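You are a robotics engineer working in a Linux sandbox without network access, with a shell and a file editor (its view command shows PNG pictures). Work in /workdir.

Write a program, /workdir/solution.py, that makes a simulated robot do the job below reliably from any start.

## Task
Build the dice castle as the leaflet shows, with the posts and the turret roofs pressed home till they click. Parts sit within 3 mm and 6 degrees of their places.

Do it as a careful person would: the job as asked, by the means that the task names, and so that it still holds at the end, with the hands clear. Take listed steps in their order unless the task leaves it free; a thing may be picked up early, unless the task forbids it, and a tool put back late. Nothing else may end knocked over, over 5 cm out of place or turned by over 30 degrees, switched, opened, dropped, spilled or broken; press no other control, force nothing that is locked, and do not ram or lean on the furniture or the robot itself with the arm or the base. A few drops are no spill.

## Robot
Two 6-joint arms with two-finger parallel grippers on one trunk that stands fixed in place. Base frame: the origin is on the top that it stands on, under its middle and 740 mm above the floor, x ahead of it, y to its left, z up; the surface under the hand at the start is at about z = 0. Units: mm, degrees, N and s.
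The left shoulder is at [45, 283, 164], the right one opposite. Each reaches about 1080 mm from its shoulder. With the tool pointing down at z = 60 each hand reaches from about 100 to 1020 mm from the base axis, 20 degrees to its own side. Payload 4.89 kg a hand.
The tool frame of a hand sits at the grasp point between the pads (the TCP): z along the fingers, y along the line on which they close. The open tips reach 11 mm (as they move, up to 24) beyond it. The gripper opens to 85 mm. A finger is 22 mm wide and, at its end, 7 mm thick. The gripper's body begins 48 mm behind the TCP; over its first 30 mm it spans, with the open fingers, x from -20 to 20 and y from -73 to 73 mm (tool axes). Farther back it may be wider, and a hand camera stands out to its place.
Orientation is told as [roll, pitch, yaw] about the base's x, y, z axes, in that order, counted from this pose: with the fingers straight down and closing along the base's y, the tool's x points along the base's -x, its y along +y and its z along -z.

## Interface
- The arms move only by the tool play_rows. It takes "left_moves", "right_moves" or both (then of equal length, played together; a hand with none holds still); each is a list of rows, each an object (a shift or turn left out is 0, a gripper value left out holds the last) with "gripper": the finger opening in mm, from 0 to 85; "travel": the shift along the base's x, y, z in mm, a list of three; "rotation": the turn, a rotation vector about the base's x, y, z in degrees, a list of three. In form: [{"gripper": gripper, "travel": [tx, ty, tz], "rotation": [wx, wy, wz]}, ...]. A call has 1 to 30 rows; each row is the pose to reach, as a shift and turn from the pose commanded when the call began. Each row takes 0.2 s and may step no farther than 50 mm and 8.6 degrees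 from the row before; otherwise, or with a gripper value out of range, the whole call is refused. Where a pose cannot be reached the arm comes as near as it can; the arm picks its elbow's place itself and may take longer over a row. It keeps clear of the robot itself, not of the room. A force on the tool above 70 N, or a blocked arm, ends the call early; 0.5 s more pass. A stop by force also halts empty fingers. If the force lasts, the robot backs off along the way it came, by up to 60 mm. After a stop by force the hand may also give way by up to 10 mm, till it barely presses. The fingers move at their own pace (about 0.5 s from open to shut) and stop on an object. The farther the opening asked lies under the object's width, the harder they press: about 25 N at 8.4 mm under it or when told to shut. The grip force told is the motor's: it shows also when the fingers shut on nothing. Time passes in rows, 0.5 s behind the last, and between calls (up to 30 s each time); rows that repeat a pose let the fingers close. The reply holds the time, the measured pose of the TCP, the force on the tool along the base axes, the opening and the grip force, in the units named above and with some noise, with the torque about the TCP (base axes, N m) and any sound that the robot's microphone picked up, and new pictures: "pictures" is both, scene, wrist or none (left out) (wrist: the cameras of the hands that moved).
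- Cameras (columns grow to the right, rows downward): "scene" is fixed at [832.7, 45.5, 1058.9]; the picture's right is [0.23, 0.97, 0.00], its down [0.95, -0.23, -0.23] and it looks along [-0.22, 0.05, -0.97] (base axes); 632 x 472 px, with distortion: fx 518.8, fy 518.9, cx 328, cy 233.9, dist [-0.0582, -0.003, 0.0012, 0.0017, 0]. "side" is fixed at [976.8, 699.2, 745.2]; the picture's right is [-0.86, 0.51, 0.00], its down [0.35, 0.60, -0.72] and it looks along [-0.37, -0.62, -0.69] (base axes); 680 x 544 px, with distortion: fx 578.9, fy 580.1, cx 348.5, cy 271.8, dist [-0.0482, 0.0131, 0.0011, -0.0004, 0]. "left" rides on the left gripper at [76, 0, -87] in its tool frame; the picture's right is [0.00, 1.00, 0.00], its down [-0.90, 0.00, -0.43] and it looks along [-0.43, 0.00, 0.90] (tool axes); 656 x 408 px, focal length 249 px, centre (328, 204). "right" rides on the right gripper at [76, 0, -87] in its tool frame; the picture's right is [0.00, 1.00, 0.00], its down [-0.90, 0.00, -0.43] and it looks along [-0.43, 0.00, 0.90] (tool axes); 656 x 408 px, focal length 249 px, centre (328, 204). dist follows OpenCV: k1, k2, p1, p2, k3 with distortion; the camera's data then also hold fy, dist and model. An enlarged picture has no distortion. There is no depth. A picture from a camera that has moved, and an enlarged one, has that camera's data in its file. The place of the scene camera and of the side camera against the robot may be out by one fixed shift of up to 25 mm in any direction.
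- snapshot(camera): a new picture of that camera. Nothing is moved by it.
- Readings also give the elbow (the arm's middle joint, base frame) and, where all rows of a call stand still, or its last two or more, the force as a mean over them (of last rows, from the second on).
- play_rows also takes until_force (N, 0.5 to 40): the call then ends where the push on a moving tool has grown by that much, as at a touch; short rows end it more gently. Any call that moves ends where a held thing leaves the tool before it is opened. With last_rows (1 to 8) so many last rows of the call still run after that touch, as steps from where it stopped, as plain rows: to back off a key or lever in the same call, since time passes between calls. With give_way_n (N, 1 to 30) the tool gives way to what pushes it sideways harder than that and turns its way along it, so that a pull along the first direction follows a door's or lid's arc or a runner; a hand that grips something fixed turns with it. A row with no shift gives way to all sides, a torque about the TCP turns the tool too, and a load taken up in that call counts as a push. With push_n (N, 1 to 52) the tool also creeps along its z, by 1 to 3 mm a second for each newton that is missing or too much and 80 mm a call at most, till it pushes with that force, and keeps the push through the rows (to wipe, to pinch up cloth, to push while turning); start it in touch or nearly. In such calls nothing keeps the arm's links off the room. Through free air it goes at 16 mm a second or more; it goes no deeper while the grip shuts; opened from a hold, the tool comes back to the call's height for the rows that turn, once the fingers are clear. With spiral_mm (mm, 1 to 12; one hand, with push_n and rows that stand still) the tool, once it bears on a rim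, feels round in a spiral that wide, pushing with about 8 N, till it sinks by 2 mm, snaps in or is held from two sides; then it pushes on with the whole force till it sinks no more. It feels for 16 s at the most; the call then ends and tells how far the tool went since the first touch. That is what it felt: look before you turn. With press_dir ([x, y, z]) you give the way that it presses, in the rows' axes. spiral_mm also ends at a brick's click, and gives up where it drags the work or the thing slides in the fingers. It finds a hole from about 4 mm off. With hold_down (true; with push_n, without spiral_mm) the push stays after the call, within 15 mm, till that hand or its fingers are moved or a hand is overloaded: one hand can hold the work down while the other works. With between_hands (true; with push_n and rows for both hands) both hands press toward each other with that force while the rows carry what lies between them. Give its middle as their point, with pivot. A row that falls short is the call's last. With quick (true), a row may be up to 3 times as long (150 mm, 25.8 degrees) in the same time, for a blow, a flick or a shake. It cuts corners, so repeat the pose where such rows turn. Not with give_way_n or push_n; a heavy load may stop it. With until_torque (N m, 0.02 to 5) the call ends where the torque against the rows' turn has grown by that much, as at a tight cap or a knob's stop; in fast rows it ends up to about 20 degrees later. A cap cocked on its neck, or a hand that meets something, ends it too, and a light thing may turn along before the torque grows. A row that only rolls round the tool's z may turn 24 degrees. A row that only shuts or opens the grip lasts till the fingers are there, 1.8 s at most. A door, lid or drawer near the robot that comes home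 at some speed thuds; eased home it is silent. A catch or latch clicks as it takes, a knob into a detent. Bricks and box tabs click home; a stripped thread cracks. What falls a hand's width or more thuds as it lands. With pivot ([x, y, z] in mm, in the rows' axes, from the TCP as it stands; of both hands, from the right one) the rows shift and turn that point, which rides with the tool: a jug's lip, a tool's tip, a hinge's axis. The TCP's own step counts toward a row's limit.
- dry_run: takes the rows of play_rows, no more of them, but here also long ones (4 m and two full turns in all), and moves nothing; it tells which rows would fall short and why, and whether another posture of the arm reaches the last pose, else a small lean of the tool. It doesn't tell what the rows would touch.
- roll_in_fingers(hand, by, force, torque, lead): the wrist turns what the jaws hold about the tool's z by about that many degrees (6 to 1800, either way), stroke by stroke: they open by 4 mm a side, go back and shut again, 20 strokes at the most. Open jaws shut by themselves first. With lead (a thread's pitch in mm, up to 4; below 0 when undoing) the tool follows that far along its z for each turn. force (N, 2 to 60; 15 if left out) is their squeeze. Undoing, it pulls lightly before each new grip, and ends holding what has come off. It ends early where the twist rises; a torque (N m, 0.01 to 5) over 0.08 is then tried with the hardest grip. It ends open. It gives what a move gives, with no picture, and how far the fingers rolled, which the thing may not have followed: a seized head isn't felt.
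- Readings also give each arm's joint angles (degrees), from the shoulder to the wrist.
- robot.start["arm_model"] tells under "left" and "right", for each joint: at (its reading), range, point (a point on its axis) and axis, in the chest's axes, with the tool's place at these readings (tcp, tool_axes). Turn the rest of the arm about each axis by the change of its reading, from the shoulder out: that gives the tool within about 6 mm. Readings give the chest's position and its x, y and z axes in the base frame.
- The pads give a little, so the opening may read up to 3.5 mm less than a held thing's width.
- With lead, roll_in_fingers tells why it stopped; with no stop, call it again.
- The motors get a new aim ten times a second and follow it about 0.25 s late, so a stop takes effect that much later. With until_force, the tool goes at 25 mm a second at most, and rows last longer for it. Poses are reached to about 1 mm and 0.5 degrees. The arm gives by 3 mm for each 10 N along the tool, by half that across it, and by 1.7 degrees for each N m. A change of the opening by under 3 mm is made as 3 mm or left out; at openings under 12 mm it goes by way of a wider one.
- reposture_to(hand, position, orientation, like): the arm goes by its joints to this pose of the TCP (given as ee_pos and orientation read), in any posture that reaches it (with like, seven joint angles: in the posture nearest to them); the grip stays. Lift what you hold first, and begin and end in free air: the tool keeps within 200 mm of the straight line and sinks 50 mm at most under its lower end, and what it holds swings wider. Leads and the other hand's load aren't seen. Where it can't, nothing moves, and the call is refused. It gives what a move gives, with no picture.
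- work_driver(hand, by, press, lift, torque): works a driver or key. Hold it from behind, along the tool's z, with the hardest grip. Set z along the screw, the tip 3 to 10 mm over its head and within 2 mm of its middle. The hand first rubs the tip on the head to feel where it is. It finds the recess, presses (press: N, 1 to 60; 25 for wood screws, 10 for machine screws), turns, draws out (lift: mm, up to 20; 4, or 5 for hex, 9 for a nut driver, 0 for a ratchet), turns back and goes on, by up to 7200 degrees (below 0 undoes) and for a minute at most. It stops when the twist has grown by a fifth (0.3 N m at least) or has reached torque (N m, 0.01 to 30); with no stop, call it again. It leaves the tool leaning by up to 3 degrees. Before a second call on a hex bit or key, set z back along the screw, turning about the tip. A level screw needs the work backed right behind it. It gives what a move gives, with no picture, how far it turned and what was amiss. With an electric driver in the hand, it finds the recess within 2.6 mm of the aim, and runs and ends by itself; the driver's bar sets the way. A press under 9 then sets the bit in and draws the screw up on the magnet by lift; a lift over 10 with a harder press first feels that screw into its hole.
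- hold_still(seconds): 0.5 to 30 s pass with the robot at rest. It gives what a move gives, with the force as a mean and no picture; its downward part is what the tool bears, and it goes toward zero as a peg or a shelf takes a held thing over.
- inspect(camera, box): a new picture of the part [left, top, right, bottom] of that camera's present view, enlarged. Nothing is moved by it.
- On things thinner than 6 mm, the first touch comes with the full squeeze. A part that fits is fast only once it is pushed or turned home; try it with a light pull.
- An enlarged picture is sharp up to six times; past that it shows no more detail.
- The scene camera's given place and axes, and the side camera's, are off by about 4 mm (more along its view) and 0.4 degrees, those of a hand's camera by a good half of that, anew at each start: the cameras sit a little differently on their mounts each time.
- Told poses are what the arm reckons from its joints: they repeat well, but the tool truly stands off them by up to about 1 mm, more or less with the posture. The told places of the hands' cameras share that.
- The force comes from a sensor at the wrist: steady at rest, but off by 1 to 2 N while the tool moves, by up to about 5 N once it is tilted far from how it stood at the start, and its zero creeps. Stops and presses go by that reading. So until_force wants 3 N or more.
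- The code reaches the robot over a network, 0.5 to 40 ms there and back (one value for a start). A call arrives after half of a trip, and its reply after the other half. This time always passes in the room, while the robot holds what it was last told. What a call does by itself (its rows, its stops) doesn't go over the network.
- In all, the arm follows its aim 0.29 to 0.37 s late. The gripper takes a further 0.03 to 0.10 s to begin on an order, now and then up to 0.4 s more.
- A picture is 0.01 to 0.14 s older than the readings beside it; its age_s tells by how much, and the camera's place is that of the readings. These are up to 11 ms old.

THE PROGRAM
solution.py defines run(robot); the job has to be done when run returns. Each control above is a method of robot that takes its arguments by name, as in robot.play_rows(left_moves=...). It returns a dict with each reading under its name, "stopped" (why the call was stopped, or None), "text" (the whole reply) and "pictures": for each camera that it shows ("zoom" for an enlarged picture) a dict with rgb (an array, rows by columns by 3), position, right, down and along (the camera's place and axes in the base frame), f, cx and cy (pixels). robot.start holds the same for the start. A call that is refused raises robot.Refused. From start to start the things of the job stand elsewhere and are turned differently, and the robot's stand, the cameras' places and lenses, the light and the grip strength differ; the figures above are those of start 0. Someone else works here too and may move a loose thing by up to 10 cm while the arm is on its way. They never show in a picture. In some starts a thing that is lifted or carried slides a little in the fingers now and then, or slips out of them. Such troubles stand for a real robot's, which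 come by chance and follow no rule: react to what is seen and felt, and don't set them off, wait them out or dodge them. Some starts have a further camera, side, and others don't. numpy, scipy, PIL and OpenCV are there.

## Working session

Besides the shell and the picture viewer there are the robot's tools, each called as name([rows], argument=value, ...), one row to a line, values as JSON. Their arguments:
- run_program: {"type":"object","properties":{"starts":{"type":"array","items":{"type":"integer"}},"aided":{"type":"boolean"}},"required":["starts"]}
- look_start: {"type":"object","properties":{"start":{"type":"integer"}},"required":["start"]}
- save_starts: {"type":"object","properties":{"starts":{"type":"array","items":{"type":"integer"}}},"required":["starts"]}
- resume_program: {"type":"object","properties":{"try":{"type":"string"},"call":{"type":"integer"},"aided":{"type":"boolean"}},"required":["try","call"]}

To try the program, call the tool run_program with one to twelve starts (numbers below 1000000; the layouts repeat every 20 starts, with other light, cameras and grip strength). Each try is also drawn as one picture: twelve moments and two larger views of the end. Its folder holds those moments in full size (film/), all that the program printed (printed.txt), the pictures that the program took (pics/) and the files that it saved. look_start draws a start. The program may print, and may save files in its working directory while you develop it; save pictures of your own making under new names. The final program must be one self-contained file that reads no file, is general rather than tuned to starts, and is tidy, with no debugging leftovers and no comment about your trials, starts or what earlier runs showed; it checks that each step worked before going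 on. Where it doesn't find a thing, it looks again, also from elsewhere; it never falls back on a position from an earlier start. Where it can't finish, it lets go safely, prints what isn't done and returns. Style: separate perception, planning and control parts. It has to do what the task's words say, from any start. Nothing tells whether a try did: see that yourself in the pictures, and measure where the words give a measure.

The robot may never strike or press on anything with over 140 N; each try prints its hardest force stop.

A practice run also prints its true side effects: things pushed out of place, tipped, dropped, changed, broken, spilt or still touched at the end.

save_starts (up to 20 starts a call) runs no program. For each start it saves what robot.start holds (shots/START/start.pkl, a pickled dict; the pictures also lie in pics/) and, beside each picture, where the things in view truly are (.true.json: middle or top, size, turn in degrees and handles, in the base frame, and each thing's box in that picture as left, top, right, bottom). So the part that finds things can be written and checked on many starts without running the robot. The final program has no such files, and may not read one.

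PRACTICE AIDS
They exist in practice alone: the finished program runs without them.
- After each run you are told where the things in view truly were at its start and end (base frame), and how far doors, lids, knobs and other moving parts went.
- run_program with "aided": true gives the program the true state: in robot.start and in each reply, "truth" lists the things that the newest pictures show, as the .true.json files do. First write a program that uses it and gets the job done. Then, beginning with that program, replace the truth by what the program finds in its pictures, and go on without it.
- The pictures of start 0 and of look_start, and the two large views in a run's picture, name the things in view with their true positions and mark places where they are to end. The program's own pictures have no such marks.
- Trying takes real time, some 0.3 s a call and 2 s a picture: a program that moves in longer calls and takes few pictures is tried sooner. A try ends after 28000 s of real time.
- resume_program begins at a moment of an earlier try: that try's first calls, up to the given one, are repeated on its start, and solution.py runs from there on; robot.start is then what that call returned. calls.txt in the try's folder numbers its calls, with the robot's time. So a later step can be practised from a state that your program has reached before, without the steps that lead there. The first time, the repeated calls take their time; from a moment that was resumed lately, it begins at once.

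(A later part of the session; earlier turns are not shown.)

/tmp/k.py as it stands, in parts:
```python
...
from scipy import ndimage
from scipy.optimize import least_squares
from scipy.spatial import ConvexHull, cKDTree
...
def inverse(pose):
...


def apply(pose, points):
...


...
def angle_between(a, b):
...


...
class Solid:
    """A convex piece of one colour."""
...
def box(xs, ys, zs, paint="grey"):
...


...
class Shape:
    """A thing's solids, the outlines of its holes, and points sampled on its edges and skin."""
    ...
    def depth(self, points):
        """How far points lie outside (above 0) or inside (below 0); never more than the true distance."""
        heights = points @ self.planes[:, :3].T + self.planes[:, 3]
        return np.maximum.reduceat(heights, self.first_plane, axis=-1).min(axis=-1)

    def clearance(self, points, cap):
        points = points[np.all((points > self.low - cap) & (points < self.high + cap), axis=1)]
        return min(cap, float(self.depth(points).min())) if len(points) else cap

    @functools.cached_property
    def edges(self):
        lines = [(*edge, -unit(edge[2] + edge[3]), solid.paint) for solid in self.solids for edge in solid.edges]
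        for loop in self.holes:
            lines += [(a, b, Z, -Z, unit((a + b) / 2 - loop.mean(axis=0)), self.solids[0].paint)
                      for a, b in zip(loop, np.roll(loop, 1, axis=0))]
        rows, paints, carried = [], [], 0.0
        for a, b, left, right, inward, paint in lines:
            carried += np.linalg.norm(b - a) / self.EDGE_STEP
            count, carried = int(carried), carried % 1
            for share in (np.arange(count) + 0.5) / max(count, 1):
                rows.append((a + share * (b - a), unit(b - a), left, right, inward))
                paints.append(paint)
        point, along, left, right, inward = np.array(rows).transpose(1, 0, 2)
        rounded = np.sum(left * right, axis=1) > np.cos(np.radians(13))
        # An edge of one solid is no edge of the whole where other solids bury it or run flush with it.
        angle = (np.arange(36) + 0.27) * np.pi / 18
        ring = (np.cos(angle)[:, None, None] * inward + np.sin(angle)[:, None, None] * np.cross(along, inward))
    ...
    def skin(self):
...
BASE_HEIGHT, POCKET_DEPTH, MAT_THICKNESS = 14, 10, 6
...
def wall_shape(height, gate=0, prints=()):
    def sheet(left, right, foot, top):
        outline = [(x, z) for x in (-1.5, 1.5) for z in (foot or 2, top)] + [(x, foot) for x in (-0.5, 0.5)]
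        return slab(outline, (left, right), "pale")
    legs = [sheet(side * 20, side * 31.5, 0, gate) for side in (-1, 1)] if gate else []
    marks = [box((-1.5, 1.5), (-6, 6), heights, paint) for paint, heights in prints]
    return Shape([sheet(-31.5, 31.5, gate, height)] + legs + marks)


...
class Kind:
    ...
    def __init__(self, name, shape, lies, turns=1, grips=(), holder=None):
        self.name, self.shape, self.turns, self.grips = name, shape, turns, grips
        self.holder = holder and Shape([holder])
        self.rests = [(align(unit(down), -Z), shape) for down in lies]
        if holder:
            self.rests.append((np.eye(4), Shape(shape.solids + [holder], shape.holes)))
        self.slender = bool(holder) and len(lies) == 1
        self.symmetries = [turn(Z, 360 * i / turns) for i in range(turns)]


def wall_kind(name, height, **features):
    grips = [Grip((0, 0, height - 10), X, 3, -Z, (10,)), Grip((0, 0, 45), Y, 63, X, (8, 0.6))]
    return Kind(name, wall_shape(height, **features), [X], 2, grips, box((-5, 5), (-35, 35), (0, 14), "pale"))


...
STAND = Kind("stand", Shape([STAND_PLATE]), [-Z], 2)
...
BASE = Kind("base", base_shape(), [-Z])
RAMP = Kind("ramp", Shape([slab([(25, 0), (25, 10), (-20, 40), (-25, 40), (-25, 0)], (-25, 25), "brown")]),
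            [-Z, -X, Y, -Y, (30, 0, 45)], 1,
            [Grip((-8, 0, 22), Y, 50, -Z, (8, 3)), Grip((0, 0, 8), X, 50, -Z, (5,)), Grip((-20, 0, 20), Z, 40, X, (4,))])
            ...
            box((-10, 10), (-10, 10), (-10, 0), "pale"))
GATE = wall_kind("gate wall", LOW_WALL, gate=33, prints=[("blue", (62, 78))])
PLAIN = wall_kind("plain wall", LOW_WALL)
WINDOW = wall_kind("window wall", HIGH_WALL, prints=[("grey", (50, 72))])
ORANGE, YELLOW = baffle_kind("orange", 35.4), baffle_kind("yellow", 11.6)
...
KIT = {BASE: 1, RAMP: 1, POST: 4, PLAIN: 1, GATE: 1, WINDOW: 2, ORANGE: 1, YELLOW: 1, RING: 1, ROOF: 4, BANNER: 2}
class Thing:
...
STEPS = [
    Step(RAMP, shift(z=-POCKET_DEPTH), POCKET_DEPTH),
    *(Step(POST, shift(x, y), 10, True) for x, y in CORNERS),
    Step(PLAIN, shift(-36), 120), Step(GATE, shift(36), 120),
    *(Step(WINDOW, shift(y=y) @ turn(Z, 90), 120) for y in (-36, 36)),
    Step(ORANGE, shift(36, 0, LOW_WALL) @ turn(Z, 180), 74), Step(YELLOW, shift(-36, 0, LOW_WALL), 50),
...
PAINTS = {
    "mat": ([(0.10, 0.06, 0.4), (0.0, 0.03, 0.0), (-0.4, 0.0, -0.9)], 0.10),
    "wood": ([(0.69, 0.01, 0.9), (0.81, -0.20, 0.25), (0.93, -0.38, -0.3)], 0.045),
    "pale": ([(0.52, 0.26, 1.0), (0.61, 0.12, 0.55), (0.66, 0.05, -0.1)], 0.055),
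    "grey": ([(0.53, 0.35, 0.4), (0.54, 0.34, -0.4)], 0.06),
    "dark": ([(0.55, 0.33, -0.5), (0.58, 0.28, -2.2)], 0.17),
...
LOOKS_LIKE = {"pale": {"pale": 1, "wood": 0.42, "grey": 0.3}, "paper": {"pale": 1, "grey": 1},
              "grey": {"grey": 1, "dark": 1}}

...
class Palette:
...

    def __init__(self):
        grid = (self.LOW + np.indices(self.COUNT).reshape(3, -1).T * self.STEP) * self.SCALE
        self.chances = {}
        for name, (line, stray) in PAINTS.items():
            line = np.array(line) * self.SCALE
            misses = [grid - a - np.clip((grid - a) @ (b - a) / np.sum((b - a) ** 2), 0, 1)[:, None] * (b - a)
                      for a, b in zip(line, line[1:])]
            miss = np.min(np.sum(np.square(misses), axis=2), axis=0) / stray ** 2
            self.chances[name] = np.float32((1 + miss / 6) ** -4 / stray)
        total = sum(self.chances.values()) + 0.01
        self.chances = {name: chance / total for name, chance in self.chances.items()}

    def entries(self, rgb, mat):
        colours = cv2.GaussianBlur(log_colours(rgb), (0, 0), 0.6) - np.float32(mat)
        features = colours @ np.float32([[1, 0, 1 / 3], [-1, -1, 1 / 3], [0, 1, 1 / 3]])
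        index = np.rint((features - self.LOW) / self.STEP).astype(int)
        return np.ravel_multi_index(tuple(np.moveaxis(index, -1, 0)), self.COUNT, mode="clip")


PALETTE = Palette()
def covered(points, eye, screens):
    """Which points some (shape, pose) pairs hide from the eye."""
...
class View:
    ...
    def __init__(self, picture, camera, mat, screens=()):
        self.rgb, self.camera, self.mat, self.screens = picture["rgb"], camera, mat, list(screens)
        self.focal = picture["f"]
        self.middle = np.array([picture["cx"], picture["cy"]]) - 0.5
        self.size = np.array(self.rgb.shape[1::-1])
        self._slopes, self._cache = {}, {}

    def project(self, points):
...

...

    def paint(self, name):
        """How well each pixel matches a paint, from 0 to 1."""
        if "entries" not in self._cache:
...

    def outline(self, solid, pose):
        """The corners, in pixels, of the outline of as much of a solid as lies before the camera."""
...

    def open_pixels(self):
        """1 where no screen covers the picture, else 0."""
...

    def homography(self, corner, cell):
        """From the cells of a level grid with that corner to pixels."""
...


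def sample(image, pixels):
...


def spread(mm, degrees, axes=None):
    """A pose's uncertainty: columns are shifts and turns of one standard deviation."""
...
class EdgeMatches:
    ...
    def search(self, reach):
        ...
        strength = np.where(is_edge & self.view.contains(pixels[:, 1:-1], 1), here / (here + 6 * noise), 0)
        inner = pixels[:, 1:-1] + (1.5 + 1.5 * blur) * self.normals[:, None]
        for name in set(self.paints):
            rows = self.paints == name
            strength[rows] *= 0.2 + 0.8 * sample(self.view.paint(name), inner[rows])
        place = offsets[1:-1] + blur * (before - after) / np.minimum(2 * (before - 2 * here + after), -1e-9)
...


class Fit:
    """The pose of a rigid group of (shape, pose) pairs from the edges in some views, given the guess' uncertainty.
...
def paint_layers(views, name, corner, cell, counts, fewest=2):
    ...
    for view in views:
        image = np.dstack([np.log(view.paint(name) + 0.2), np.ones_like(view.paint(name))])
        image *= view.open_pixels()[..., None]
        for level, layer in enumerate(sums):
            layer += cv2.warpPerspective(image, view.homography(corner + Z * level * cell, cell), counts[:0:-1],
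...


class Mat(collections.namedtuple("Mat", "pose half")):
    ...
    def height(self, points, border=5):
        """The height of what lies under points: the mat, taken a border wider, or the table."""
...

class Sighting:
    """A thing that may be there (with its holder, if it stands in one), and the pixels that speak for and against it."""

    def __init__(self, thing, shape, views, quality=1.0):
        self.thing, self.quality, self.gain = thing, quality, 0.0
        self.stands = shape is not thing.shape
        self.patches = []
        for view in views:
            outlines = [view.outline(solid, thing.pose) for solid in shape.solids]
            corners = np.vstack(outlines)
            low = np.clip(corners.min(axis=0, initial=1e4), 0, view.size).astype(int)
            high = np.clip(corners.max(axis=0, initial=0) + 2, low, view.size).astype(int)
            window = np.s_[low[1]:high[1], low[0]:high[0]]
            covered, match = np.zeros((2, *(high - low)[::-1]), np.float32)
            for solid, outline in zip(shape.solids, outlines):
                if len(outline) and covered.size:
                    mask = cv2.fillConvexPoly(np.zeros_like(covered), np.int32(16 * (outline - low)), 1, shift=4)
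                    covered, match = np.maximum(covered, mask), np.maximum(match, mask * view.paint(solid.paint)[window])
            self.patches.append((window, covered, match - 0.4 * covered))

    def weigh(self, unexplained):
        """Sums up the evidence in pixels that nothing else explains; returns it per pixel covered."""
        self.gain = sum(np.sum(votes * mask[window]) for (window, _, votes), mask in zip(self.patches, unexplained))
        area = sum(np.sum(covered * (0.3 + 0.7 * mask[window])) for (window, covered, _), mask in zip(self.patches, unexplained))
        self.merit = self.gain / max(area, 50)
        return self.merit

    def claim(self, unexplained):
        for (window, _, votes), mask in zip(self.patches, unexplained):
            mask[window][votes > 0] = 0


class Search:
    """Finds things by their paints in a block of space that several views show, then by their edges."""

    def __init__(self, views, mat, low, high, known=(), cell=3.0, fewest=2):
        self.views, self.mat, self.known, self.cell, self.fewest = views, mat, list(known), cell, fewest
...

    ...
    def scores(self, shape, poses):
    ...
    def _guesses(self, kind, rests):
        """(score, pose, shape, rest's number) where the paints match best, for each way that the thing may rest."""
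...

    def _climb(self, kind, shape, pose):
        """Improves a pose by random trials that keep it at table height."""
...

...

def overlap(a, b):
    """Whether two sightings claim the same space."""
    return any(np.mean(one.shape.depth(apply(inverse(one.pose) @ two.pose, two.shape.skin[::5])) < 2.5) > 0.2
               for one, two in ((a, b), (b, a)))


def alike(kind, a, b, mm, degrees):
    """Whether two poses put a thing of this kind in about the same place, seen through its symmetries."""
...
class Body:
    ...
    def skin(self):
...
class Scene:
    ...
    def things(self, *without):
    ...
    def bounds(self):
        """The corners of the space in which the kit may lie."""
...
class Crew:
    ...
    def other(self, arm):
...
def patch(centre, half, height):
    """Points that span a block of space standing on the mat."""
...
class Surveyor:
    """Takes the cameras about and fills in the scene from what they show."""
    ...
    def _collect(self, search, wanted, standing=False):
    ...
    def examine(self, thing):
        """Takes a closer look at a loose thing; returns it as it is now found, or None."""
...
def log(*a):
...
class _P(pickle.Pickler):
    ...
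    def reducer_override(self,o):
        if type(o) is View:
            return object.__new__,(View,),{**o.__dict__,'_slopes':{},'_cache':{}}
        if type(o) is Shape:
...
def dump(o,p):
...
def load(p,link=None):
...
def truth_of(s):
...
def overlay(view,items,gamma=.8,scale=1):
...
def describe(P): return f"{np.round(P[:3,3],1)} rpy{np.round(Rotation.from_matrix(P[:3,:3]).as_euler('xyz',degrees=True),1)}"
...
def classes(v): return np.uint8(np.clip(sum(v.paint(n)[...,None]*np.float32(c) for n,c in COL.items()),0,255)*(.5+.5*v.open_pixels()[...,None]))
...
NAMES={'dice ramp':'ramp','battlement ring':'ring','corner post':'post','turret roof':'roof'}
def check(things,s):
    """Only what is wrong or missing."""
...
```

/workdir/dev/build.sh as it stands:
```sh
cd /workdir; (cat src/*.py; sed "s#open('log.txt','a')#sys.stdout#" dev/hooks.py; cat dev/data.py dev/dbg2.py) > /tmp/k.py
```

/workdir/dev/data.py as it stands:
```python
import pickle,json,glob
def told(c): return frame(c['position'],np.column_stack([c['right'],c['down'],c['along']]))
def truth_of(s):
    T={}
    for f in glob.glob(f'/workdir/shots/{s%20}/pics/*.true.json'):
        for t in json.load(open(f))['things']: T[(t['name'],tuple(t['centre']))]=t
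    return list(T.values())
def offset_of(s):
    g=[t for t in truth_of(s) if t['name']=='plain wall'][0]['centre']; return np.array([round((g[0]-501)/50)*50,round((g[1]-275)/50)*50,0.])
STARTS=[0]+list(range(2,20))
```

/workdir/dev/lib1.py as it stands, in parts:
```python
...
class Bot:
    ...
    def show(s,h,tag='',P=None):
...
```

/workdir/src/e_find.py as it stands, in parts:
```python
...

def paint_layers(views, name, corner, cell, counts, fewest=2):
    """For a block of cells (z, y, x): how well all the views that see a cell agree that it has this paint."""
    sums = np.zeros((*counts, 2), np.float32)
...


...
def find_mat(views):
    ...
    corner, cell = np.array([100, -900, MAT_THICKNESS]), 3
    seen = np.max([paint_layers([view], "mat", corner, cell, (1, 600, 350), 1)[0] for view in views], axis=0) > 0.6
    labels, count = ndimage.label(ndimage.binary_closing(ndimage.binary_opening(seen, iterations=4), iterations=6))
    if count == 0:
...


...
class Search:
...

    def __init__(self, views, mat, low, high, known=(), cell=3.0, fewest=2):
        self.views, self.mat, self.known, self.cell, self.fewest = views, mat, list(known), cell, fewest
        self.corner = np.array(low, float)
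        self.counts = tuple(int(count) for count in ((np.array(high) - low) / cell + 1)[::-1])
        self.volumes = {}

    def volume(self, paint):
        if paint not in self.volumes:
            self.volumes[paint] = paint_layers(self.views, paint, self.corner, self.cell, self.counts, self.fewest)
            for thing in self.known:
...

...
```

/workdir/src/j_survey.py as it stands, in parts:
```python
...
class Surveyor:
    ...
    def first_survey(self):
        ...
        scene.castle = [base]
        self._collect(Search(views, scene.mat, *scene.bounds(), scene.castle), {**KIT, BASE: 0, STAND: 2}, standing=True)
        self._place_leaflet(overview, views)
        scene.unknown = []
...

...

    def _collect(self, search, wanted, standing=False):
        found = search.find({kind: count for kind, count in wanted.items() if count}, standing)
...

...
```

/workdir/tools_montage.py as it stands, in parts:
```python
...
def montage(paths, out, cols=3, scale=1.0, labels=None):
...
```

View /workdir/m1.png

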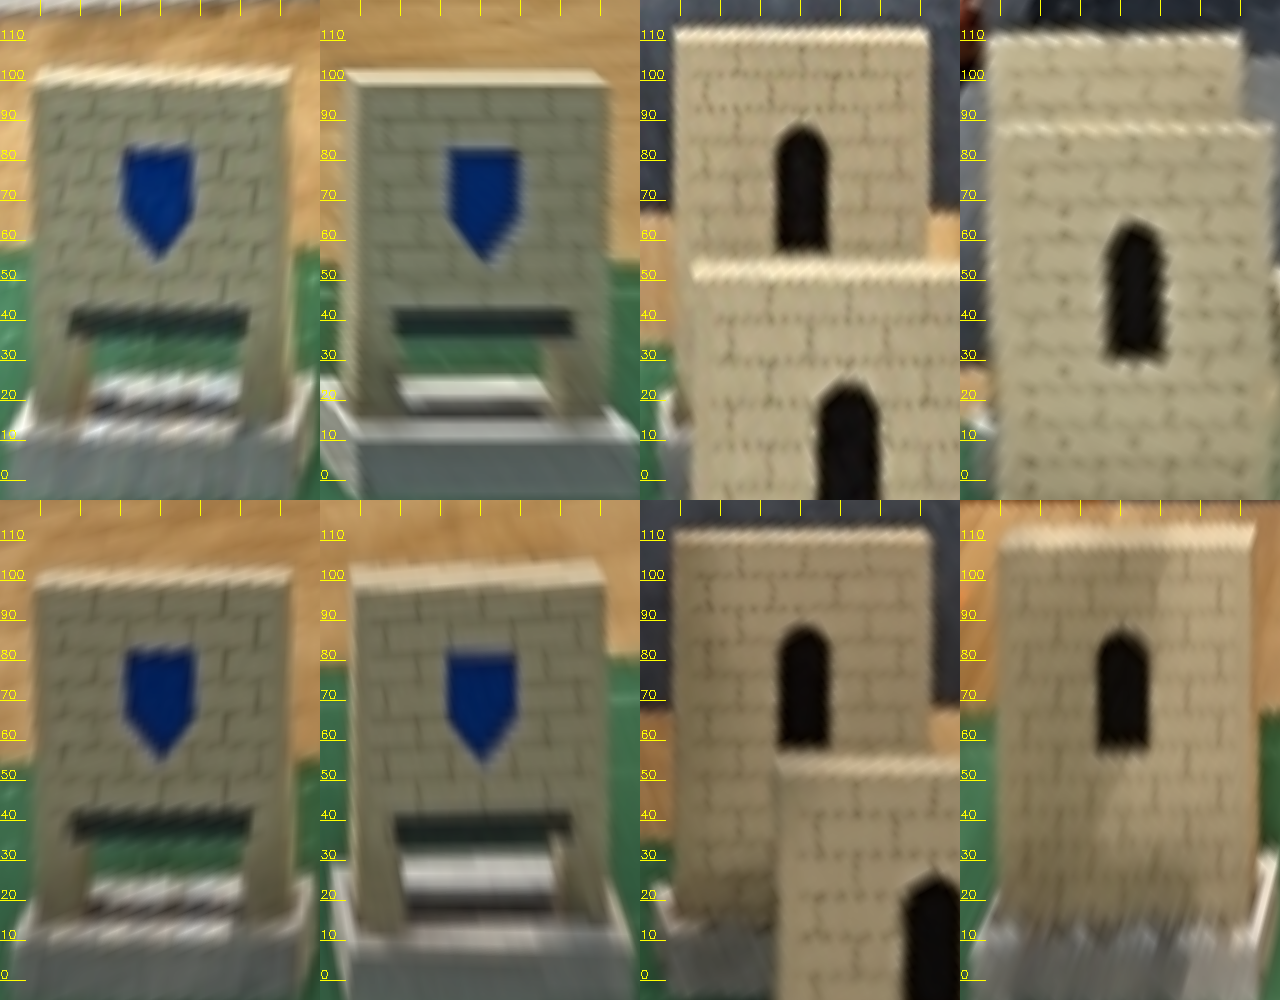

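```bash
cd /workdir; python3 - <<'EOF'
p='src/a_geometry.py'; s=open(p).read()
s=s.replace("import least_squares","import least_squares, linear_sum_assignment"); open(p,'w').write(s)
p='src/c_kit.py'; s=open(p).read()
s=s.replace('''    marks = [box((-1.5, 1.5), (-6, 6), heights, paint) for paint, heights in prints]
''','''    marks = [Solid(np.array([(x, side * y, z) for x in (-1.7, 1.7) for side in (-1, 1) for y, z in outline]), paint)
             for paint, outline in prints]
''')
s=s.replace('''gate=33, prints=[("blue", (62, 78))])''','''gate=36,
                 prints=[("blue", [(0, 54.5), (9, 66), (9, 83)]), ("grey", [(22, 36), (22, 42.5)])])''')
s=s.replace('''prints=[("grey", (50, 72))])''','''prints=[("grey", [(6.5, 57), (6.5, 82), (4.6, 86.5), (0, 88.5)])])''')
s=s.replace('box((-5, 5), (-35, 35), (0, 14), "pale")','box((-5, 5), (-36, 36), (0, 16), "pale")')
open(p,'w').write(s)

p='src/d_fit.py'; s=open(p).read()
a=s.index("    def __init__(self):\n        grid"); b=s.index("    def entries(")
s=s[:a]+'''    def __init__(self):
        grid = np.float32((self.LOW + np.indices(self.COUNT, np.int16).reshape(3, -1).T * self.STEP) * self.SCALE)
        chances = {}
        for name, (line, stray) in PAINTS.items():
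            line, miss = np.float32(np.array(line) * self.SCALE), np.inf
            for a, b in zip(line, line[1:]):
                nearest = a + np.clip((grid - a) @ (b - a) / np.sum((b - a) ** 2), 0, 1)[:, None] * (b - a)
                miss = np.minimum(miss, np.sum((grid - nearest) ** 2, axis=1))
            chances[name] = (1 + miss / (6 * stray ** 2)) ** -4 / stray
        total = sum(chances.values()) + 0.01
        self.tables = {name: np.float16(sum(share * chances[paint] for paint, share in shares.items()) / total)
                       for name, shares in ({name: {name: 1} for name in PAINTS} | LOOKS_LIKE).items()}

'''+s[b:]
s=s.replace('''        return np.ravel_multi_index(tuple(np.moveaxis(index, -1, 0)), self.COUNT, mode="clip")''','''        return np.int32(np.ravel_multi_index(tuple(np.moveaxis(index, -1, 0)), self.COUNT, mode="clip"))''')
a=s.index("    def paint(self, name):"); b=s.index("    def outline(")
s=s[:a]+'''    @functools.cached_property
    def entries(self):
        return PALETTE.entries(self.rgb, self.mat)

    def paint(self, name, where=np.s_[:]):
        """How well the pixels (or those at an index) match a paint, from 0 to 1."""
        return np.float32(PALETTE.tables[name][self.entries[where]])

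'''+s[b:]
a=s.index("    def open_pixels(self):"); b=s.index("    def homography(")
s=s[:a]+'''    @functools.cached_property
    def open_pixels(self):
        """1 where no screen covers the picture, else 0."""
        mask = np.ones(self.rgb.shape[:2], np.uint8)
        for outline in (self.outline(solid, pose) for shape, pose in self.screens for solid in shape.solids):
            if len(outline):
                cv2.fillConvexPoly(mask, np.int32(outline), 0)
        return mask

'''+s[b:]
s=s.replace("self._slopes, self._cache = {}, {}","self._slopes = {}")
s=s.replace('''        inner = pixels[:, 1:-1] + (1.5 + 1.5 * blur) * self.normals[:, None]
''','''        inner = pixels[:, 1:-1] + (1.5 + 1.5 * blur) * self.normals[:, None]
        inner = np.clip(np.rint(inner), 0, self.view.size - 1).astype(int)
''')
s=s.replace("0.8 * sample(self.view.paint(name), inner[rows])","0.8 * self.view.paint(name, (inner[rows, :, 1], inner[rows, :, 0]))")
open(p,'w').write(s)

p='src/e_find.py'; s=open(p).read()
s=s.replace("open_pixels()","open_pixels")
s=s.replace('''        image = np.dstack([np.log(view.paint(name) + 0.2), np.ones_like(view.paint(name))])
        image *= view.open_pixels[..., None]
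''','''        image = np.dstack([np.log(view.paint(name) + 0.2) * view.open_pixels, view.open_pixels])
''')
a=s.index("class Sighting:"); b=s.index("class Search:")
s=s[:a]+'''class Sighting:
    """A thing that may be there (with its holder, if it stands in one), and the pixels for and against it."""

    def __init__(self, thing, shape, views, quality=1.0):
        self.thing, self.shape, self.quality = thing, shape, quality
        self.stands = shape is not thing.shape
        self.patches = []
        for view in views:
            outlines = [view.outline(solid, thing.pose) for solid in shape.solids]
            corners = np.vstack(outlines)
            low = np.clip(corners.min(axis=0, initial=1e4), 0, view.size).astype(int)
            high = np.clip(corners.max(axis=0, initial=0) + 2, low, view.size).astype(int)
            window = np.s_[low[1]:high[1], low[0]:high[0]]
            masks = collections.defaultdict(lambda: np.zeros((high - low)[::-1], np.uint8))
            for solid, outline in zip(shape.solids, outlines):
                if len(outline) and np.all(high > low):
                    cv2.fillConvexPoly(masks[solid.paint], np.int32(16 * (outline - low)), 1, shift=4)
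            votes = [np.where(mask, view.paint(paint, window) - 0.4, -1) for paint, mask in masks.items()]
            votes = np.max(votes, axis=0) if votes else np.zeros((high - low)[::-1])
            self.patches.append((window, votes > -1, np.where(votes > -1, votes, 0)))

    def weigh(self, unexplained):
        """Sums up the evidence in pixels that nothing else explains; returns it per pixel covered."""
        gain = area = 0.0
        for (window, covers, votes), mask in zip(self.patches, unexplained):
            gain += np.sum(votes * mask[window])
            area += np.sum(covers * (0.3 + 0.7 * mask[window]))
        self.worth = gain * self.quality
        return gain / max(area, 50)

    def claim(self, unexplained):
        for (window, _, votes), mask in zip(self.patches, unexplained):
            mask[window][votes > 0] = 0


'''+s[b:]
a=s.index("    def _climb("); b=s.index("def overlap(")
s=s[:a]+'''    def _climb(self, kind, pose, stands):
        """Improves a pose by random trials that keep it at table height."""
        dice, lean = np.random.default_rng(0), 0.1 if stands else 0.5
        for size in self.cell * np.array([1, 0.8, 0.6, 0.4]):
            steps = dice.normal(size=(60, 6)) * size * np.array([1, 1, 0 if stands else 0.5, lean, lean, 1])
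            steps[0] = 0
            poses = np.tile(pose, (len(steps), 1, 1))
            poses[:, :3, :3] = Rotation.from_rotvec(steps[:, 3:] / kind.shape.radius).as_matrix() @ pose[:3, :3]
            poses[:, :3, 3] = apply(pose, kind.shape.centre) + steps[:, :3] - poses[:, :3, :3] @ kind.shape.centre
            if not stands:
                lowest = (poses[:, 2, :3] @ kind.shape.vertices.T).min(axis=1) + poses[:, 2, 3]
                poses[:, 2, 3] += np.clip(lowest, 0, MAT_THICKNESS) - lowest
            pose = poses[np.argmax(self.scores(kind.shape, poses))]
        return pose

    def _places(self, kind, rests, count):
        """For each of the most promising places, some unlike guesses (pose, shape) for each way to rest."""
        places = []
        for score, pose, shape, rest in self._guesses(kind, rests)[:3000]:
            centre = apply(pose, kind.shape.centre)
            near = [place for place in places if np.hypot(*(place[0] - centre)[:2]) < min(kind.shape.radius, 30)]
            if not near and len(places) < count and (not places or score > 0.35 * places[0][1]):
                places.append((centre, score, [(pose, shape, rest)]))
            elif near and score > 0.5 * near[0][1]:
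                rivals = [other for other, _, other_rest in near[0][2] if other_rest == rest]
                if len(rivals) < 4 and not any(alike(kind, pose, other, 1000, 35) for other in rivals):
                    near[0][2].append((pose, shape, rest))
        return [[guess[:2] for guess in place[2]] for place in places]

    def _sightings(self, kind, guesses, unexplained):
        """Fits those guesses at a place whose outlines agree best with the views."""
        rough = [Sighting(Thing(kind, self._climb(kind, pose, shape is not kind.shape)), shape, self.views)
                 for pose, shape in guesses]
        rough = sorted((guess for guess in rough if guess.weigh(unexplained) > 0), key=lambda guess: -guess.worth)
        for guess in rough[:8]:
            if guess.worth > 0.5 * rough[0].worth:
                degrees = np.degrees(3 / guess.shape.radius)
                uncertainty = spread((2.5, 2.5, 0.6), (1.2, 1.2, degrees)) if guess.stands else spread(2.5, degrees)
                fit = Fit([(guess.shape, guess.thing.pose)], uncertainty, self.views, self.known, (1, 0.3, 0), most=60)
                if fit.support > 0.35:
                    yield Sighting(Thing(kind, fit.pose), guess.shape, self.views, fit.quality)

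    def find(self, wanted, standing=False):
        """Sightings of up to so many things of each kind: those that explain most of what the views show.

        With standing, things that only fall over by mishap are looked for in their holders alone.
        """
        unexplained = [view.open_pixels.copy() for view in self.views]
        for thing in self.known:
            Sighting(thing, thing.shape, self.views).claim(unexplained)
        pool = []
        for kind in wanted:
            similar = sum(count for other, count in wanted.items() if other.paint == kind.paint)
            for guesses in self._places(kind, kind.rests[-1:] if standing and kind.slender else kind.rests, similar + 3):
                pool += self._sightings(kind, guesses, unexplained)
        places = []
        while pool := sorted((one for one in pool if one.weigh(unexplained) > 0.1), key=lambda one: one.worth):
            best = pool[-1]
            best.claim(unexplained)
            rivals = [one for one in pool if overlap(best.thing, one.thing)]
            places.append({one.thing.kind: one for one in rivals})
            pool = [one for one in pool if one not in rivals]
        # Parts that look alike are told apart best all together, since it is known how many there are of each.
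        kinds = list(collections.Counter(wanted).elements())
        worth = np.array([[place[kind].worth if kind in place else 0 for place in places] for kind in kinds])
        return [places[j][kinds[i]] for i, j in zip(*linear_sum_assignment(worth, maximize=True)) if worth[i, j] > 0]


'''+s[b:]
s=s.replace("np.mean(one.shape.depth(apply(inverse(one.pose) @ two.pose, two.shape.skin[::5])) < 2.5) > 0.2","np.mean(one.shape.depth(apply(inverse(one.pose) @ two.pose, two.shape.skin[::5])) < 2.5) > 0.2")
s=s.replace('''    """Whether two sightings claim the same space."""
''','''    """Whether two sightings claim the same space."""
    if np.linalg.norm(a.centre - b.centre) > a.shape.radius + b.shape.radius:
        return False
''')
open(p,'w').write(s)
p='src/c_kit.py'; s=open(p).read()
s=s.replace("        self.holder = holder and Shape([holder])\n","        self.paint, self.holder = shape.solids[0].paint, holder and Shape([holder])\n"); open(p,'w').write(s)
p='dev/hooks.py'; s=open(p).read()
s=s.replace("{**o.__dict__,'_slopes':{},'_cache':{}}","{**{k:v for k,v in o.__dict__.items() if k not in('entries','open_pixels')},'_slopes':{}}")
s+="cv2.setNumThreads(1)\n"
open(p,'w').write(s)
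EOF
sed -i 's/open_pixels()/open_pixels/' dev/dbg2.py; sh dev/build.sh
cat > /tmp/t5.py <<'EOF'
import os; os.environ['OPENBLAS_NUM_THREADS']='1'
exec(open('/tmp/k.py').read())
import resource
for f in sys.argv[1:]:
    s=int(f.split('start')[1]); t=time.time()
    crew,V=load(f'{f}/survey.pkl'); sc=crew.scene; sc.loose=[]; sc.holders=[]
    Surveyor(crew)._collect(Search(V,sc.mat,*sc.bounds(),sc.castle),{**KIT,BASE:0,STAND:2},True)
    print('%.0fs'%(time.time()-t),resource.getrusage(resource.RUSAGE_SELF).ru_maxrss//1024,len(sc.holders),end=' '); check(sc.loose,s); sys.stdout.flush()
    dump((crew,V),f'{f}/survey2.pkl')
EOF
ls -d runs/008* runs/009* | xargs -n 6 -P 2 python3 /tmp/t5.py
```

```text
20s 366 12 0 18 med 1.0 
21s 370 12 2 18 med 0.9 orange baffle e[117 148  -1] t28/46
17s 377 12 11 18 med 1.4 ramp e[ -4  -8 -12] t147/0 | ring e[ 0 -1 -8] t179/0
18s 375 12 31 18 med 0.9 ramp e[-2 -1  2] t71/0
18s 377 12 4 18 med 0.9 ring e[ 0  1 -8] t179/0
20s 383 12 13 18 med 1.0 
19s 390 12 6 18 med 0.9 window wall e[ 1  5 -1] t2/1
19s 383 12 5 18 med 0.6 
19s 384 12 16 18 med 0.7 
20s 390 12 7 18 med 0.7 
18s 384 12 19 18 med 0.6 
19s 390 12 9 18 med 1.1 
```

```bash
cd /workdir; cat > /tmp/t9.py <<'EOF'
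import os; os.environ['OPENBLAS_NUM_THREADS']='1'
exec(open('/tmp/k.py').read())
ims=[]
for s in map(int,sys.argv[1:]):
    crew,E=load(f'runs/009_start{s}/examine.pkl'); sc=load(f'runs/009_start{s}/survey2.pkl')[0].scene; out=[]; T=truth_of(s)
    for t,n,W in E:
        t0=time.time()
        known=[x for x in sc.things() if not(x.kind is t.kind and np.linalg.norm(x.centre-t.centre)<25)]
        half=t.shape.radius+12; P=patch(t.centre,half,max(apply(t.pose,t.shape.vertices)[:,2].max(),45))
        se=Search(W,sc.mat,P.min(0)-(10,10,6),P.max(0)+10,known,float(np.clip(half/25,1.5,3)))
        F=se.find({t.kind:1})
        if not F: out.append(f'{t.kind.name} NONE'); ims+=[np.vstack([overlay(v,[t]),classes(v)]) for v in W]; continue
        f=F[0].thing; c=[x for x in T if NAMES.get(x['name'],x['name'])==t.kind.name and np.linalg.norm(x['centre']-t.centre)<25]
        tilt=angle_between(f.pose[:3,2],Z)
        out.append(f"{t.kind.name[:4]} q{F[0].quality:.2f} t{tilt:.0f}"+(f"/{c[0]['tilt']} e{np.linalg.norm(c[0]['centre']-f.centre):.1f}" if c else '')+f" {time.time()-t0:.0f}s")
        if c and abs(tilt-c[0]['tilt'])>8: ims+=[np.vstack([overlay(v,[f]),classes(v)]) for v in W]
    print(s,' | '.join(out))
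if ims: montage(ims[:18],'m1.png',6,.4)
EOF
python3 /tmp/t9.py 2 4 6 7 9 16 31
```

```text
2 ring q0.22 t0/0 e1.5 1s | ramp q0.38 t0/0 e1.0 1s | roof q0.41 t116/115 e0.5 0s | roof q0.37 t115/115 e0.9 0s | roof q0.32 t117 0s | roof q0.43 t2 0s
4 ramp q0.35 t1/0 e1.2 1s | roof q0.33 t116 0s | oran q0.32 t58/59 e1.8 3s | roof q0.38 t116/115 e0.5 0s | ring q0.24 t0/0 e0.6 0s | roof q0.36 t0 0s | roof q0.46 t99/99 e0.5 0s
6 ring q0.20 t0/0 e1.0 0s | ramp q0.33 t1/0 e1.7 1s | roof q0.32 t115 0s | roof q0.40 t1 0s | roof q0.28 t115/115 e1.4 0s | roof q0.31 t115/115 e0.9 0s | orange baffle NONE
7 ring q0.23 t0/0 e0.7 0s | roof q0.29 t115 0s | oran q0.32 t73/73 e1.3 3s | ramp q0.39 t1/0 e0.5 1s | roof q0.30 t117/115 e0.6 0s | roof q0.36 t116/115 e0.6 0s | roof q0.45 t1 0s
9 ring q0.20 t0/0 e1.0 0s | ramp q0.32 t0/0 e1.7 1s | oran q0.46 t72/73 e2.5 2s | roof q0.24 t114 0s | roof q0.25 t116/115 e0.8 0s | roof q0.27 t115/115 e0.6 0s | roof q0.31 t0 0s
16 ring q0.26 t0/0 e1.0 0s | ramp NONE | roof q0.37 t115/115 e0.4 0s | roof q0.44 t1 0s | roof q0.33 t115 0s | roof q0.36 t115/115 e0.3 0s
31 ring q0.23 t0/0 e1.8 0s | oran q0.36 t73/73 e1.7 2s | roof q0.28 t115/115 e1.1 0s | ramp q0.24 t148/0 e15.1 2s | roof q0.38 t1 0s | roof q0.31 t115 0s | roof q0.32 t114/115 e0.7 0s
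```

View /workdir/m1.png

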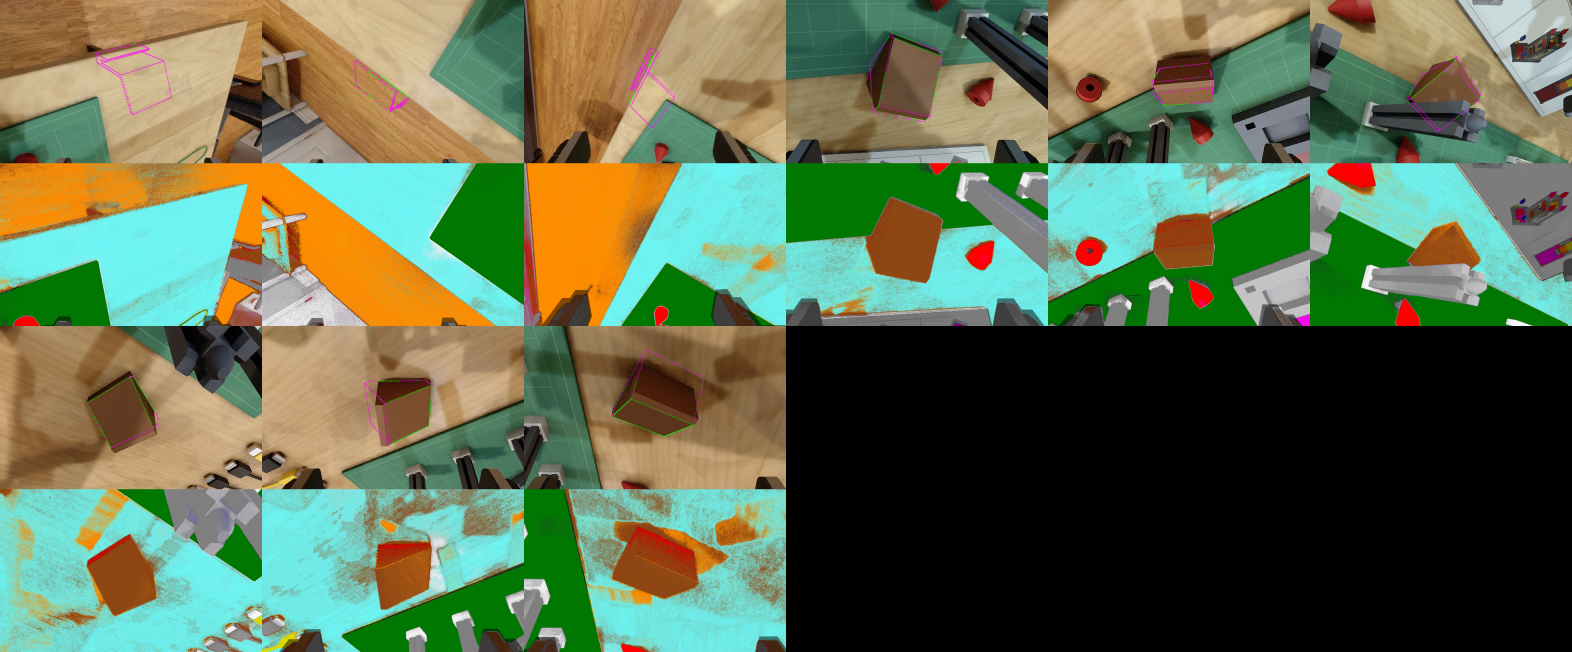

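```bash
cd /workdir; python3 - <<'EOF'
p='src/d_fit.py'; s=open(p).read()
s=s.replace('''"grey": {"grey": 1, "dark": 1}}''','''"grey": {"grey": 1, "dark": 1}, "brown": {"brown": 1, "red": 0.6, "orange": 0.3}}''')
open(p,'w').write(s)
EOF
sh dev/build.sh; cat > /tmp/t10.py <<'EOF'
exec(open('/tmp/k.py').read())
for s in (16,31):
    crew,E=load(f'runs/009_start{s}/examine.pkl'); sc=load(f'runs/009_start{s}/survey2.pkl')[0].scene; T=truth_of(s)
    t,n,W=[e for e in E if e[0].kind is RAMP][0]; tr=[x for x in T if 'ramp' in x['name']][0]; print(tr['centre'],tr['yaw'],tr['tilt'])
    known=[x for x in sc.things() if not(x.kind is t.kind)]
    half=t.shape.radius+12; P=patch(t.centre,half,50)
    se=Search(W,sc.mat,P.min(0)-(10,10,6),P.max(0)+10,known,float(np.clip(half/25,1.5,3)))
    un=[v.open_pixels.copy() for v in W]
    for x in known: Sighting(x,x.shape,W).claim(un)
    G=se._places(RAMP,RAMP.rests,4)[0]
    for pose,shape in G:
        if pose[2,2]<.9: continue
        p=se._climb(RAMP,pose,False); si=Sighting(Thing(RAMP,p),shape,W); m=si.weigh(un)
        f=Fit([(shape,p)],spread(2.5,4.2),W,known,(1,.3,0),most=60)
        print(describe(pose),describe(p),'%.2f %.0f'%(m,si.worth),describe(f.pose),'%.2f %.2f'%(f.support,f.quality))
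    for si in se._sightings(RAMP,G,un): si.weigh(un); print('   ',describe(si.thing.pose),si.quality,si.worth)
EOF
python3 /tmp/t10.py
```

```text
[460.0, -37.0, 26.0] 66.0 0
[453.8 -31.9   3. ] rpy[ 0.   0.  68.1] [454.2 -33.    2.8] rpy[ 0.3  0.9 67.2] 0.41 25536 [456.8 -33.6   2.3] rpy[-0.2  1.  66.1] 0.26 0.14
[443.2 -40.3   3. ] rpy[  0.    0.  -87.6] [442.4 -39.    2.5] rpy[  2.4  -1.3 -86.3] 0.33 19578 [446.5 -46.1   4.4] rpy[  7.5  -4.  -87. ] 0.13 0.07
[449.6 -29.8   3. ] rpy[  0.   0. 107.] [451.3 -30.8   3.4] rpy[  0.8  -0.7 101.9] 0.38 23069 [453.6 -28.7   2.7] rpy[-1.700e+00 -1.000e-01  1.051e+02] 0.16 0.08
[451.7 -40.3   3. ] rpy[ 0.   0.  29.2] [449.9 -38.5   3.1] rpy[-1.6 -0.4 22.3] 0.35 21415 [450.5 -40.5   4.6] rpy[ 0.9 -1.6 22.9] 0.09 0.03
    [439.5 -28.   20.7] rpy[  3.  -82.6 153.4] 0.17047360454214633 4475.9243
[397.0, -250.0, 20.0] 152.0 0
[ 402.5 -263.4    3. ] rpy[0.  0.  9.7] [ 403.  -263.5    1.8] rpy[ 2.7 -0.   8.7] 0.36 25063 [ 404.4 -267.5    2.8] rpy[-2.1 -3.   3.1] 0.12 0.07
[ 404.6 -248.6    3. ] rpy[ 0.   0.  87.6] [ 400.9 -246.8    1.9] rpy[ 2.3  0.9 89.2] 0.37 25100 [ 392.8 -241.8   -1.8] rpy[ 7.5 -3.1 86.7] 0.18 0.05
[ 392.  -252.8    3. ] rpy[  0.    0.  136.2] [ 391.5 -251.9    2.1] rpy[ -0.   -4.8 141.2] 0.39 26809 [ 387.8 -251.4    2.3] rpy[ 10.1 -11.6 144.7] 0.30 0.15
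[ 396.2 -252.8    3. ] rpy[   0.     0.  -116.8] [ 396.3 -254.     1.7] rpy[   2.6    1.3 -120.7] 0.33 24296 [ 393.9 -253.1    0.9] rpy[  -5.1    2.7 -120.7] 0.24 0.10
    [ 397.  -248.2   25.6] rpy[179.1  32.1  62. ] 0.2105361282105669 6284.311
```

```bash
cd /workdir; python3 - <<'EOF'
p='src/e_find.py'; s=open(p).read()
s=s.replace('''def paint_layers(views, name, corner, cell, counts, fewest=2):
    """For a block of cells (z, y, x): how well all the views that see a cell agree that it has this paint."""''','''def paint_layers(views, masks, name, corner, cell, counts, fewest=2):
    """For a block of cells (z, y, x): how well the views whose masks show a cell agree that it has this paint."""''')
s=s.replace('''    for view in views:
        image = np.dstack([np.log(view.paint(name) + 0.2) * view.open_pixels, view.open_pixels])''','''    for view, mask in zip(views, masks):
        image = np.dstack([np.log(view.paint(name) + 0.2) * mask, mask])''')
s=s.replace('''    seen = np.max([paint_layers([view], "mat", corner, cell, (1, 600, 350), 1)[0] for view in views], axis=0) > 0.6
''','''    seen = np.any([paint_layers([view], [view.open_pixels], "mat", corner, cell, (1, 600, 350), 1)[0] > 0.6
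                   for view in views], axis=0)
''')
s=s.replace('''known=(), cell=3.0, fewest=2):
        self.views, self.mat, self.known, self.cell, self.fewest = views, mat, list(known), cell, fewest
''','''known=(), cell=3.0):
        self.views, self.mat, self.known, self.cell = views, mat, list(known), cell
''')
s=s.replace('''        self.volumes = {}

''','''        self.volumes, self.masks = {}, [view.open_pixels.copy() for view in views]
        for thing in self.known:
            Sighting(thing, thing.shape, views).claim(self.masks)

''')
s=s.replace("paint_layers(self.views, paint, self.corner, self.cell, self.counts, self.fewest)","paint_layers(self.views, self.masks, paint, self.corner, self.cell, self.counts)")
s=s.replace('''        unexplained = [view.open_pixels.copy() for view in self.views]
        for thing in self.known:
            Sighting(thing, thing.shape, self.views).claim(unexplained)
        pool = []
''','''        pool, unexplained = [], [mask.copy() for mask in self.masks]
''')
s=s.replace("def _sightings(self, kind, guesses, unexplained):","def _sightings(self, kind, guesses):").replace("self._sightings(kind, guesses, unexplained)","self._sightings(kind, guesses)").replace("if guess.weigh(unexplained) > 0)","if guess.weigh(self.masks) > 0)")
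a=s.index("                degrees = np.degrees(3 /"); b=s.index("    def find(self")
s=s[:a]+'''                pose, per_mm = guess.thing.pose, np.degrees(1 / guess.shape.radius)
                rounds = [((3, 3, 0.6), (1.2, 1.2, 4 * per_mm))] if guess.stands else [
                    ((4.5, 4.5, 2), np.array([1.5, 1.5, 6]) * per_mm), (2, 2.5 * per_mm)]
                for mm, degrees in rounds:
                    fit = Fit([(guess.shape, pose)], spread(mm, degrees), self.views, self.known, (1, 0.3, 0), most=60)
                    pose = fit.pose
                if fit.support > 0.35:
                    yield Sighting(Thing(kind, pose), guess.shape, self.views, fit.quality)

'''+s[b:]
open(p,'w').write(s)
EOF
sh dev/build.sh; ls -d runs/008* runs/009* | xargs -n 6 -P 2 python3 /tmp/t5.py;  python3 /tmp/t9.py 2 4 6 7 9 16 31
```

```text
24s 427 12 2 18 med 0.9 orange baffle e[100 159  -3] t33/46
25s 416 12 0 18 med 1.0 
22s 427 12 11 18 med 1.4 ramp e[ -4  -8 -12] t147/0 | ring e[ 0 -1 -8] t179/0
25s 427 12 31 18 med 0.9 
24s 448 12 13 18 med 1.0 
24s 427 12 4 18 med 0.9 
22s 448 12 5 18 med 0.6 
25s 427 12 6 18 med 0.9 
25s 448 12 16 18 med 0.6 
24s 439 12 7 18 med 0.7 
25s 448 12 19 18 med 0.6 
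27s 439 12 9 18 med 1.0 
2 ring q0.22 t0/0 e1.5 1s | ramp q0.39 t0/0 e1.1 2s | roof q0.42 t116/115 e0.5 1s | roof q0.37 t115/115 e0.9 1s | roof q0.30 t116 1s | roof q0.40 t1 1s
4 ramp q0.36 t1/0 e1.2 2s | roof q0.33 t115 1s | oran q0.32 t58/59 e1.9 5s | roof q0.38 t116/115 e0.6 1s | ring q0.25 t0/0 e0.6 1s | roof q0.38 t1 1s | roof q0.46 t99/99 e0.5 1s
6 ring q0.20 t0/0 e1.0 0s | ramp q0.34 t1/0 e1.7 1s | roof q0.33 t115 1s | roof q0.40 t1 1s | roof q0.27 t115/115 e1.5 1s | roof q0.31 t114/115 e0.8 1s | orange baffle NONE
7 ring q0.23 t0/0 e0.7 1s | roof q0.30 t115 1s | oran q0.32 t73/73 e1.3 4s | ramp q0.39 t1/0 e0.6 2s | roof q0.29 t117/115 e0.6 1s | roof q0.35 t116/115 e0.6 1s | roof q0.43 t1 1s
9 ring q0.21 t0/0 e1.0 1s | ramp q0.33 t0/0 e1.7 1s | oran q0.46 t72/73 e2.5 3s | roof q0.23 t113 1s | roof q0.28 t118/115 e0.8 1s | roof q0.27 t114/115 e0.6 1s | roof q0.30 t0 1s
16 ring q0.26 t0/0 e1.0 1s | ramp q0.28 t1/0 e0.6 2s | roof q0.35 t115/115 e0.4 1s | roof q0.43 t1 1s | roof q0.32 t115 1s | roof q0.37 t115/115 e0.4 0s
31 ring q0.23 t0/0 e1.8 1s | oran q0.37 t73/73 e1.7 3s | roof q0.28 t115/115 e1.0 1s | ramp q0.34 t1/0 e1.1 2s | roof q0.38 t1 1s | roof q0.31 t115 1s | roof q0.32 t115/115 e0.6 1s
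```

```bash
cd /workdir; cat > /tmp/t10.py <<'EOF'
exec(open('/tmp/k.py').read())
crew,V=load('runs/009_start2/survey2.pkl'); sc=crew.scene
se=Search(V,sc.mat,*sc.bounds(),sc.castle)
for G in se._places(ORANGE,ORANGE.rests,4):
    print(np.round(G[0][0][:2,3]),len(G),'%.2f'%se.scores(ORANGE.shape,G[0][0][None])[0])
    for si in se._sightings(ORANGE,G): m=si.weigh(se.masks); print('   ',np.round(si.thing.centre),'%.0f q%.2f m%.2f %.0f'%(angle_between(si.thing.pose[:3,2],Z),si.quality,m,si.worth))
ims=[]
for v in V[:4]:
    c=v.project(np.array([599,362,27.])).astype(int); sl=np.s_[max(c[1]-60,0):c[1]+60,max(c[0]-60,0):c[0]+60]
    if v.rgb[sl].size: ims+= [v.rgb[sl][...,::-1],classes(v)[sl]]
montage(ims,'m1.png',4,2)
EOF
python3 /tmp/t10.py
```

```text
[695. 511.] 40 0.66
    [717. 511.  27.] 29 q0.13 m0.39 128
[722. 496.] 38 0.57
    [699. 521.  24.] 33 q0.13 m0.37 151
    [702. 502.  23.] 154 q0.11 m0.36 101
[ 824. -338.] 21 0.55
    [ 827. -350.   19.] 26 q0.18 m0.28 65
[ 824. -203.] 12 0.54
```

View /workdir/m1.png

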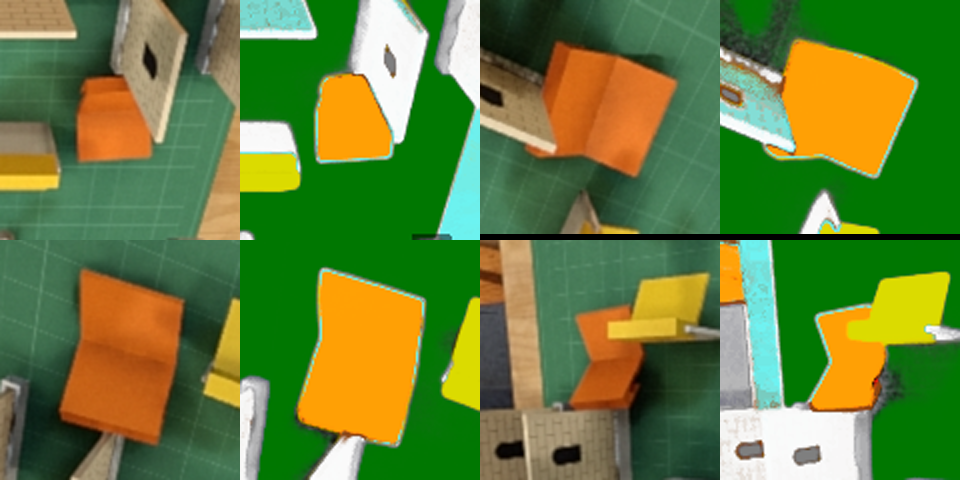

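```bash
cd /workdir; python3 - <<'EOF'
p='src/e_find.py'; s=open(p).read()
s=s.replace('''            for guesses in self._places(kind, kind.rests[-1:] if standing and kind.slender else kind.rests, similar + 3):
''','''            rests = kind.rests[-1:] if standing and kind.slender else kind.rests
            for guesses in self._places(kind, rests, similar + 4):
''')
open(p,'w').write(s)
p='src/j_survey.py'; s=open(p).read()
s=s.replace('''        self._collect(Search(views, scene.mat, *scene.bounds(), scene.castle), {**KIT, BASE: 0, STAND: 2}, standing=True)
''','''        self._collect_kit(views)
''')
s=s.replace('''    def _collect(self, search''','''    def _collect_kit(self, views):
        """The tall things come first, since they hide the others in part."""
        scene = self.crew.scene
        counts = collections.Counter(step.kind for step in STEPS)
        tall = {kind: count for kind, count in counts.items() if kind.slender}
        for wanted in (tall | {STAND: 2}, counts - collections.Counter(tall)):
            self._collect(Search(views, scene.mat, *scene.bounds(), scene.things()), wanted, standing=True)

    def _collect(self, search''')
open(p,'w').write(s)
EOF
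sed -i 's/Surveyor(crew)._collect(Search.*$/Surveyor(crew)._collect_kit(V)/' /tmp/t5.py
sh dev/build.sh; ls -d runs/008* runs/009* | xargs -n 6 -P 2 python3 /tmp/t5.py
```

```text
29s 394 12 0 18 med 1.0 
32s 409 12 2 18 med 0.9 orange baffle e[154 158  -2] t66/46
29s 397 12 11 18 med 1.4 ramp e[ -4  -8 -12] t148/0 | ring e[ 0 -1 -8] t179/0
31s 409 12 31 18 med 0.9 
28s 428 12 13 18 med 1.0 
30s 409 12 4 18 med 0.9 ring e[ 0  1 -8] t180/0
26s 428 12 5 18 med 0.6 roof e[-4 -3 10] t21/115
28s 409 12 6 18 med 0.9 
28s 428 12 16 18 med 0.6 
27s 414 12 7 18 med 0.7 
28s 428 12 19 18 med 0.6 
32s 414 12 9 18 med 1.0 
```

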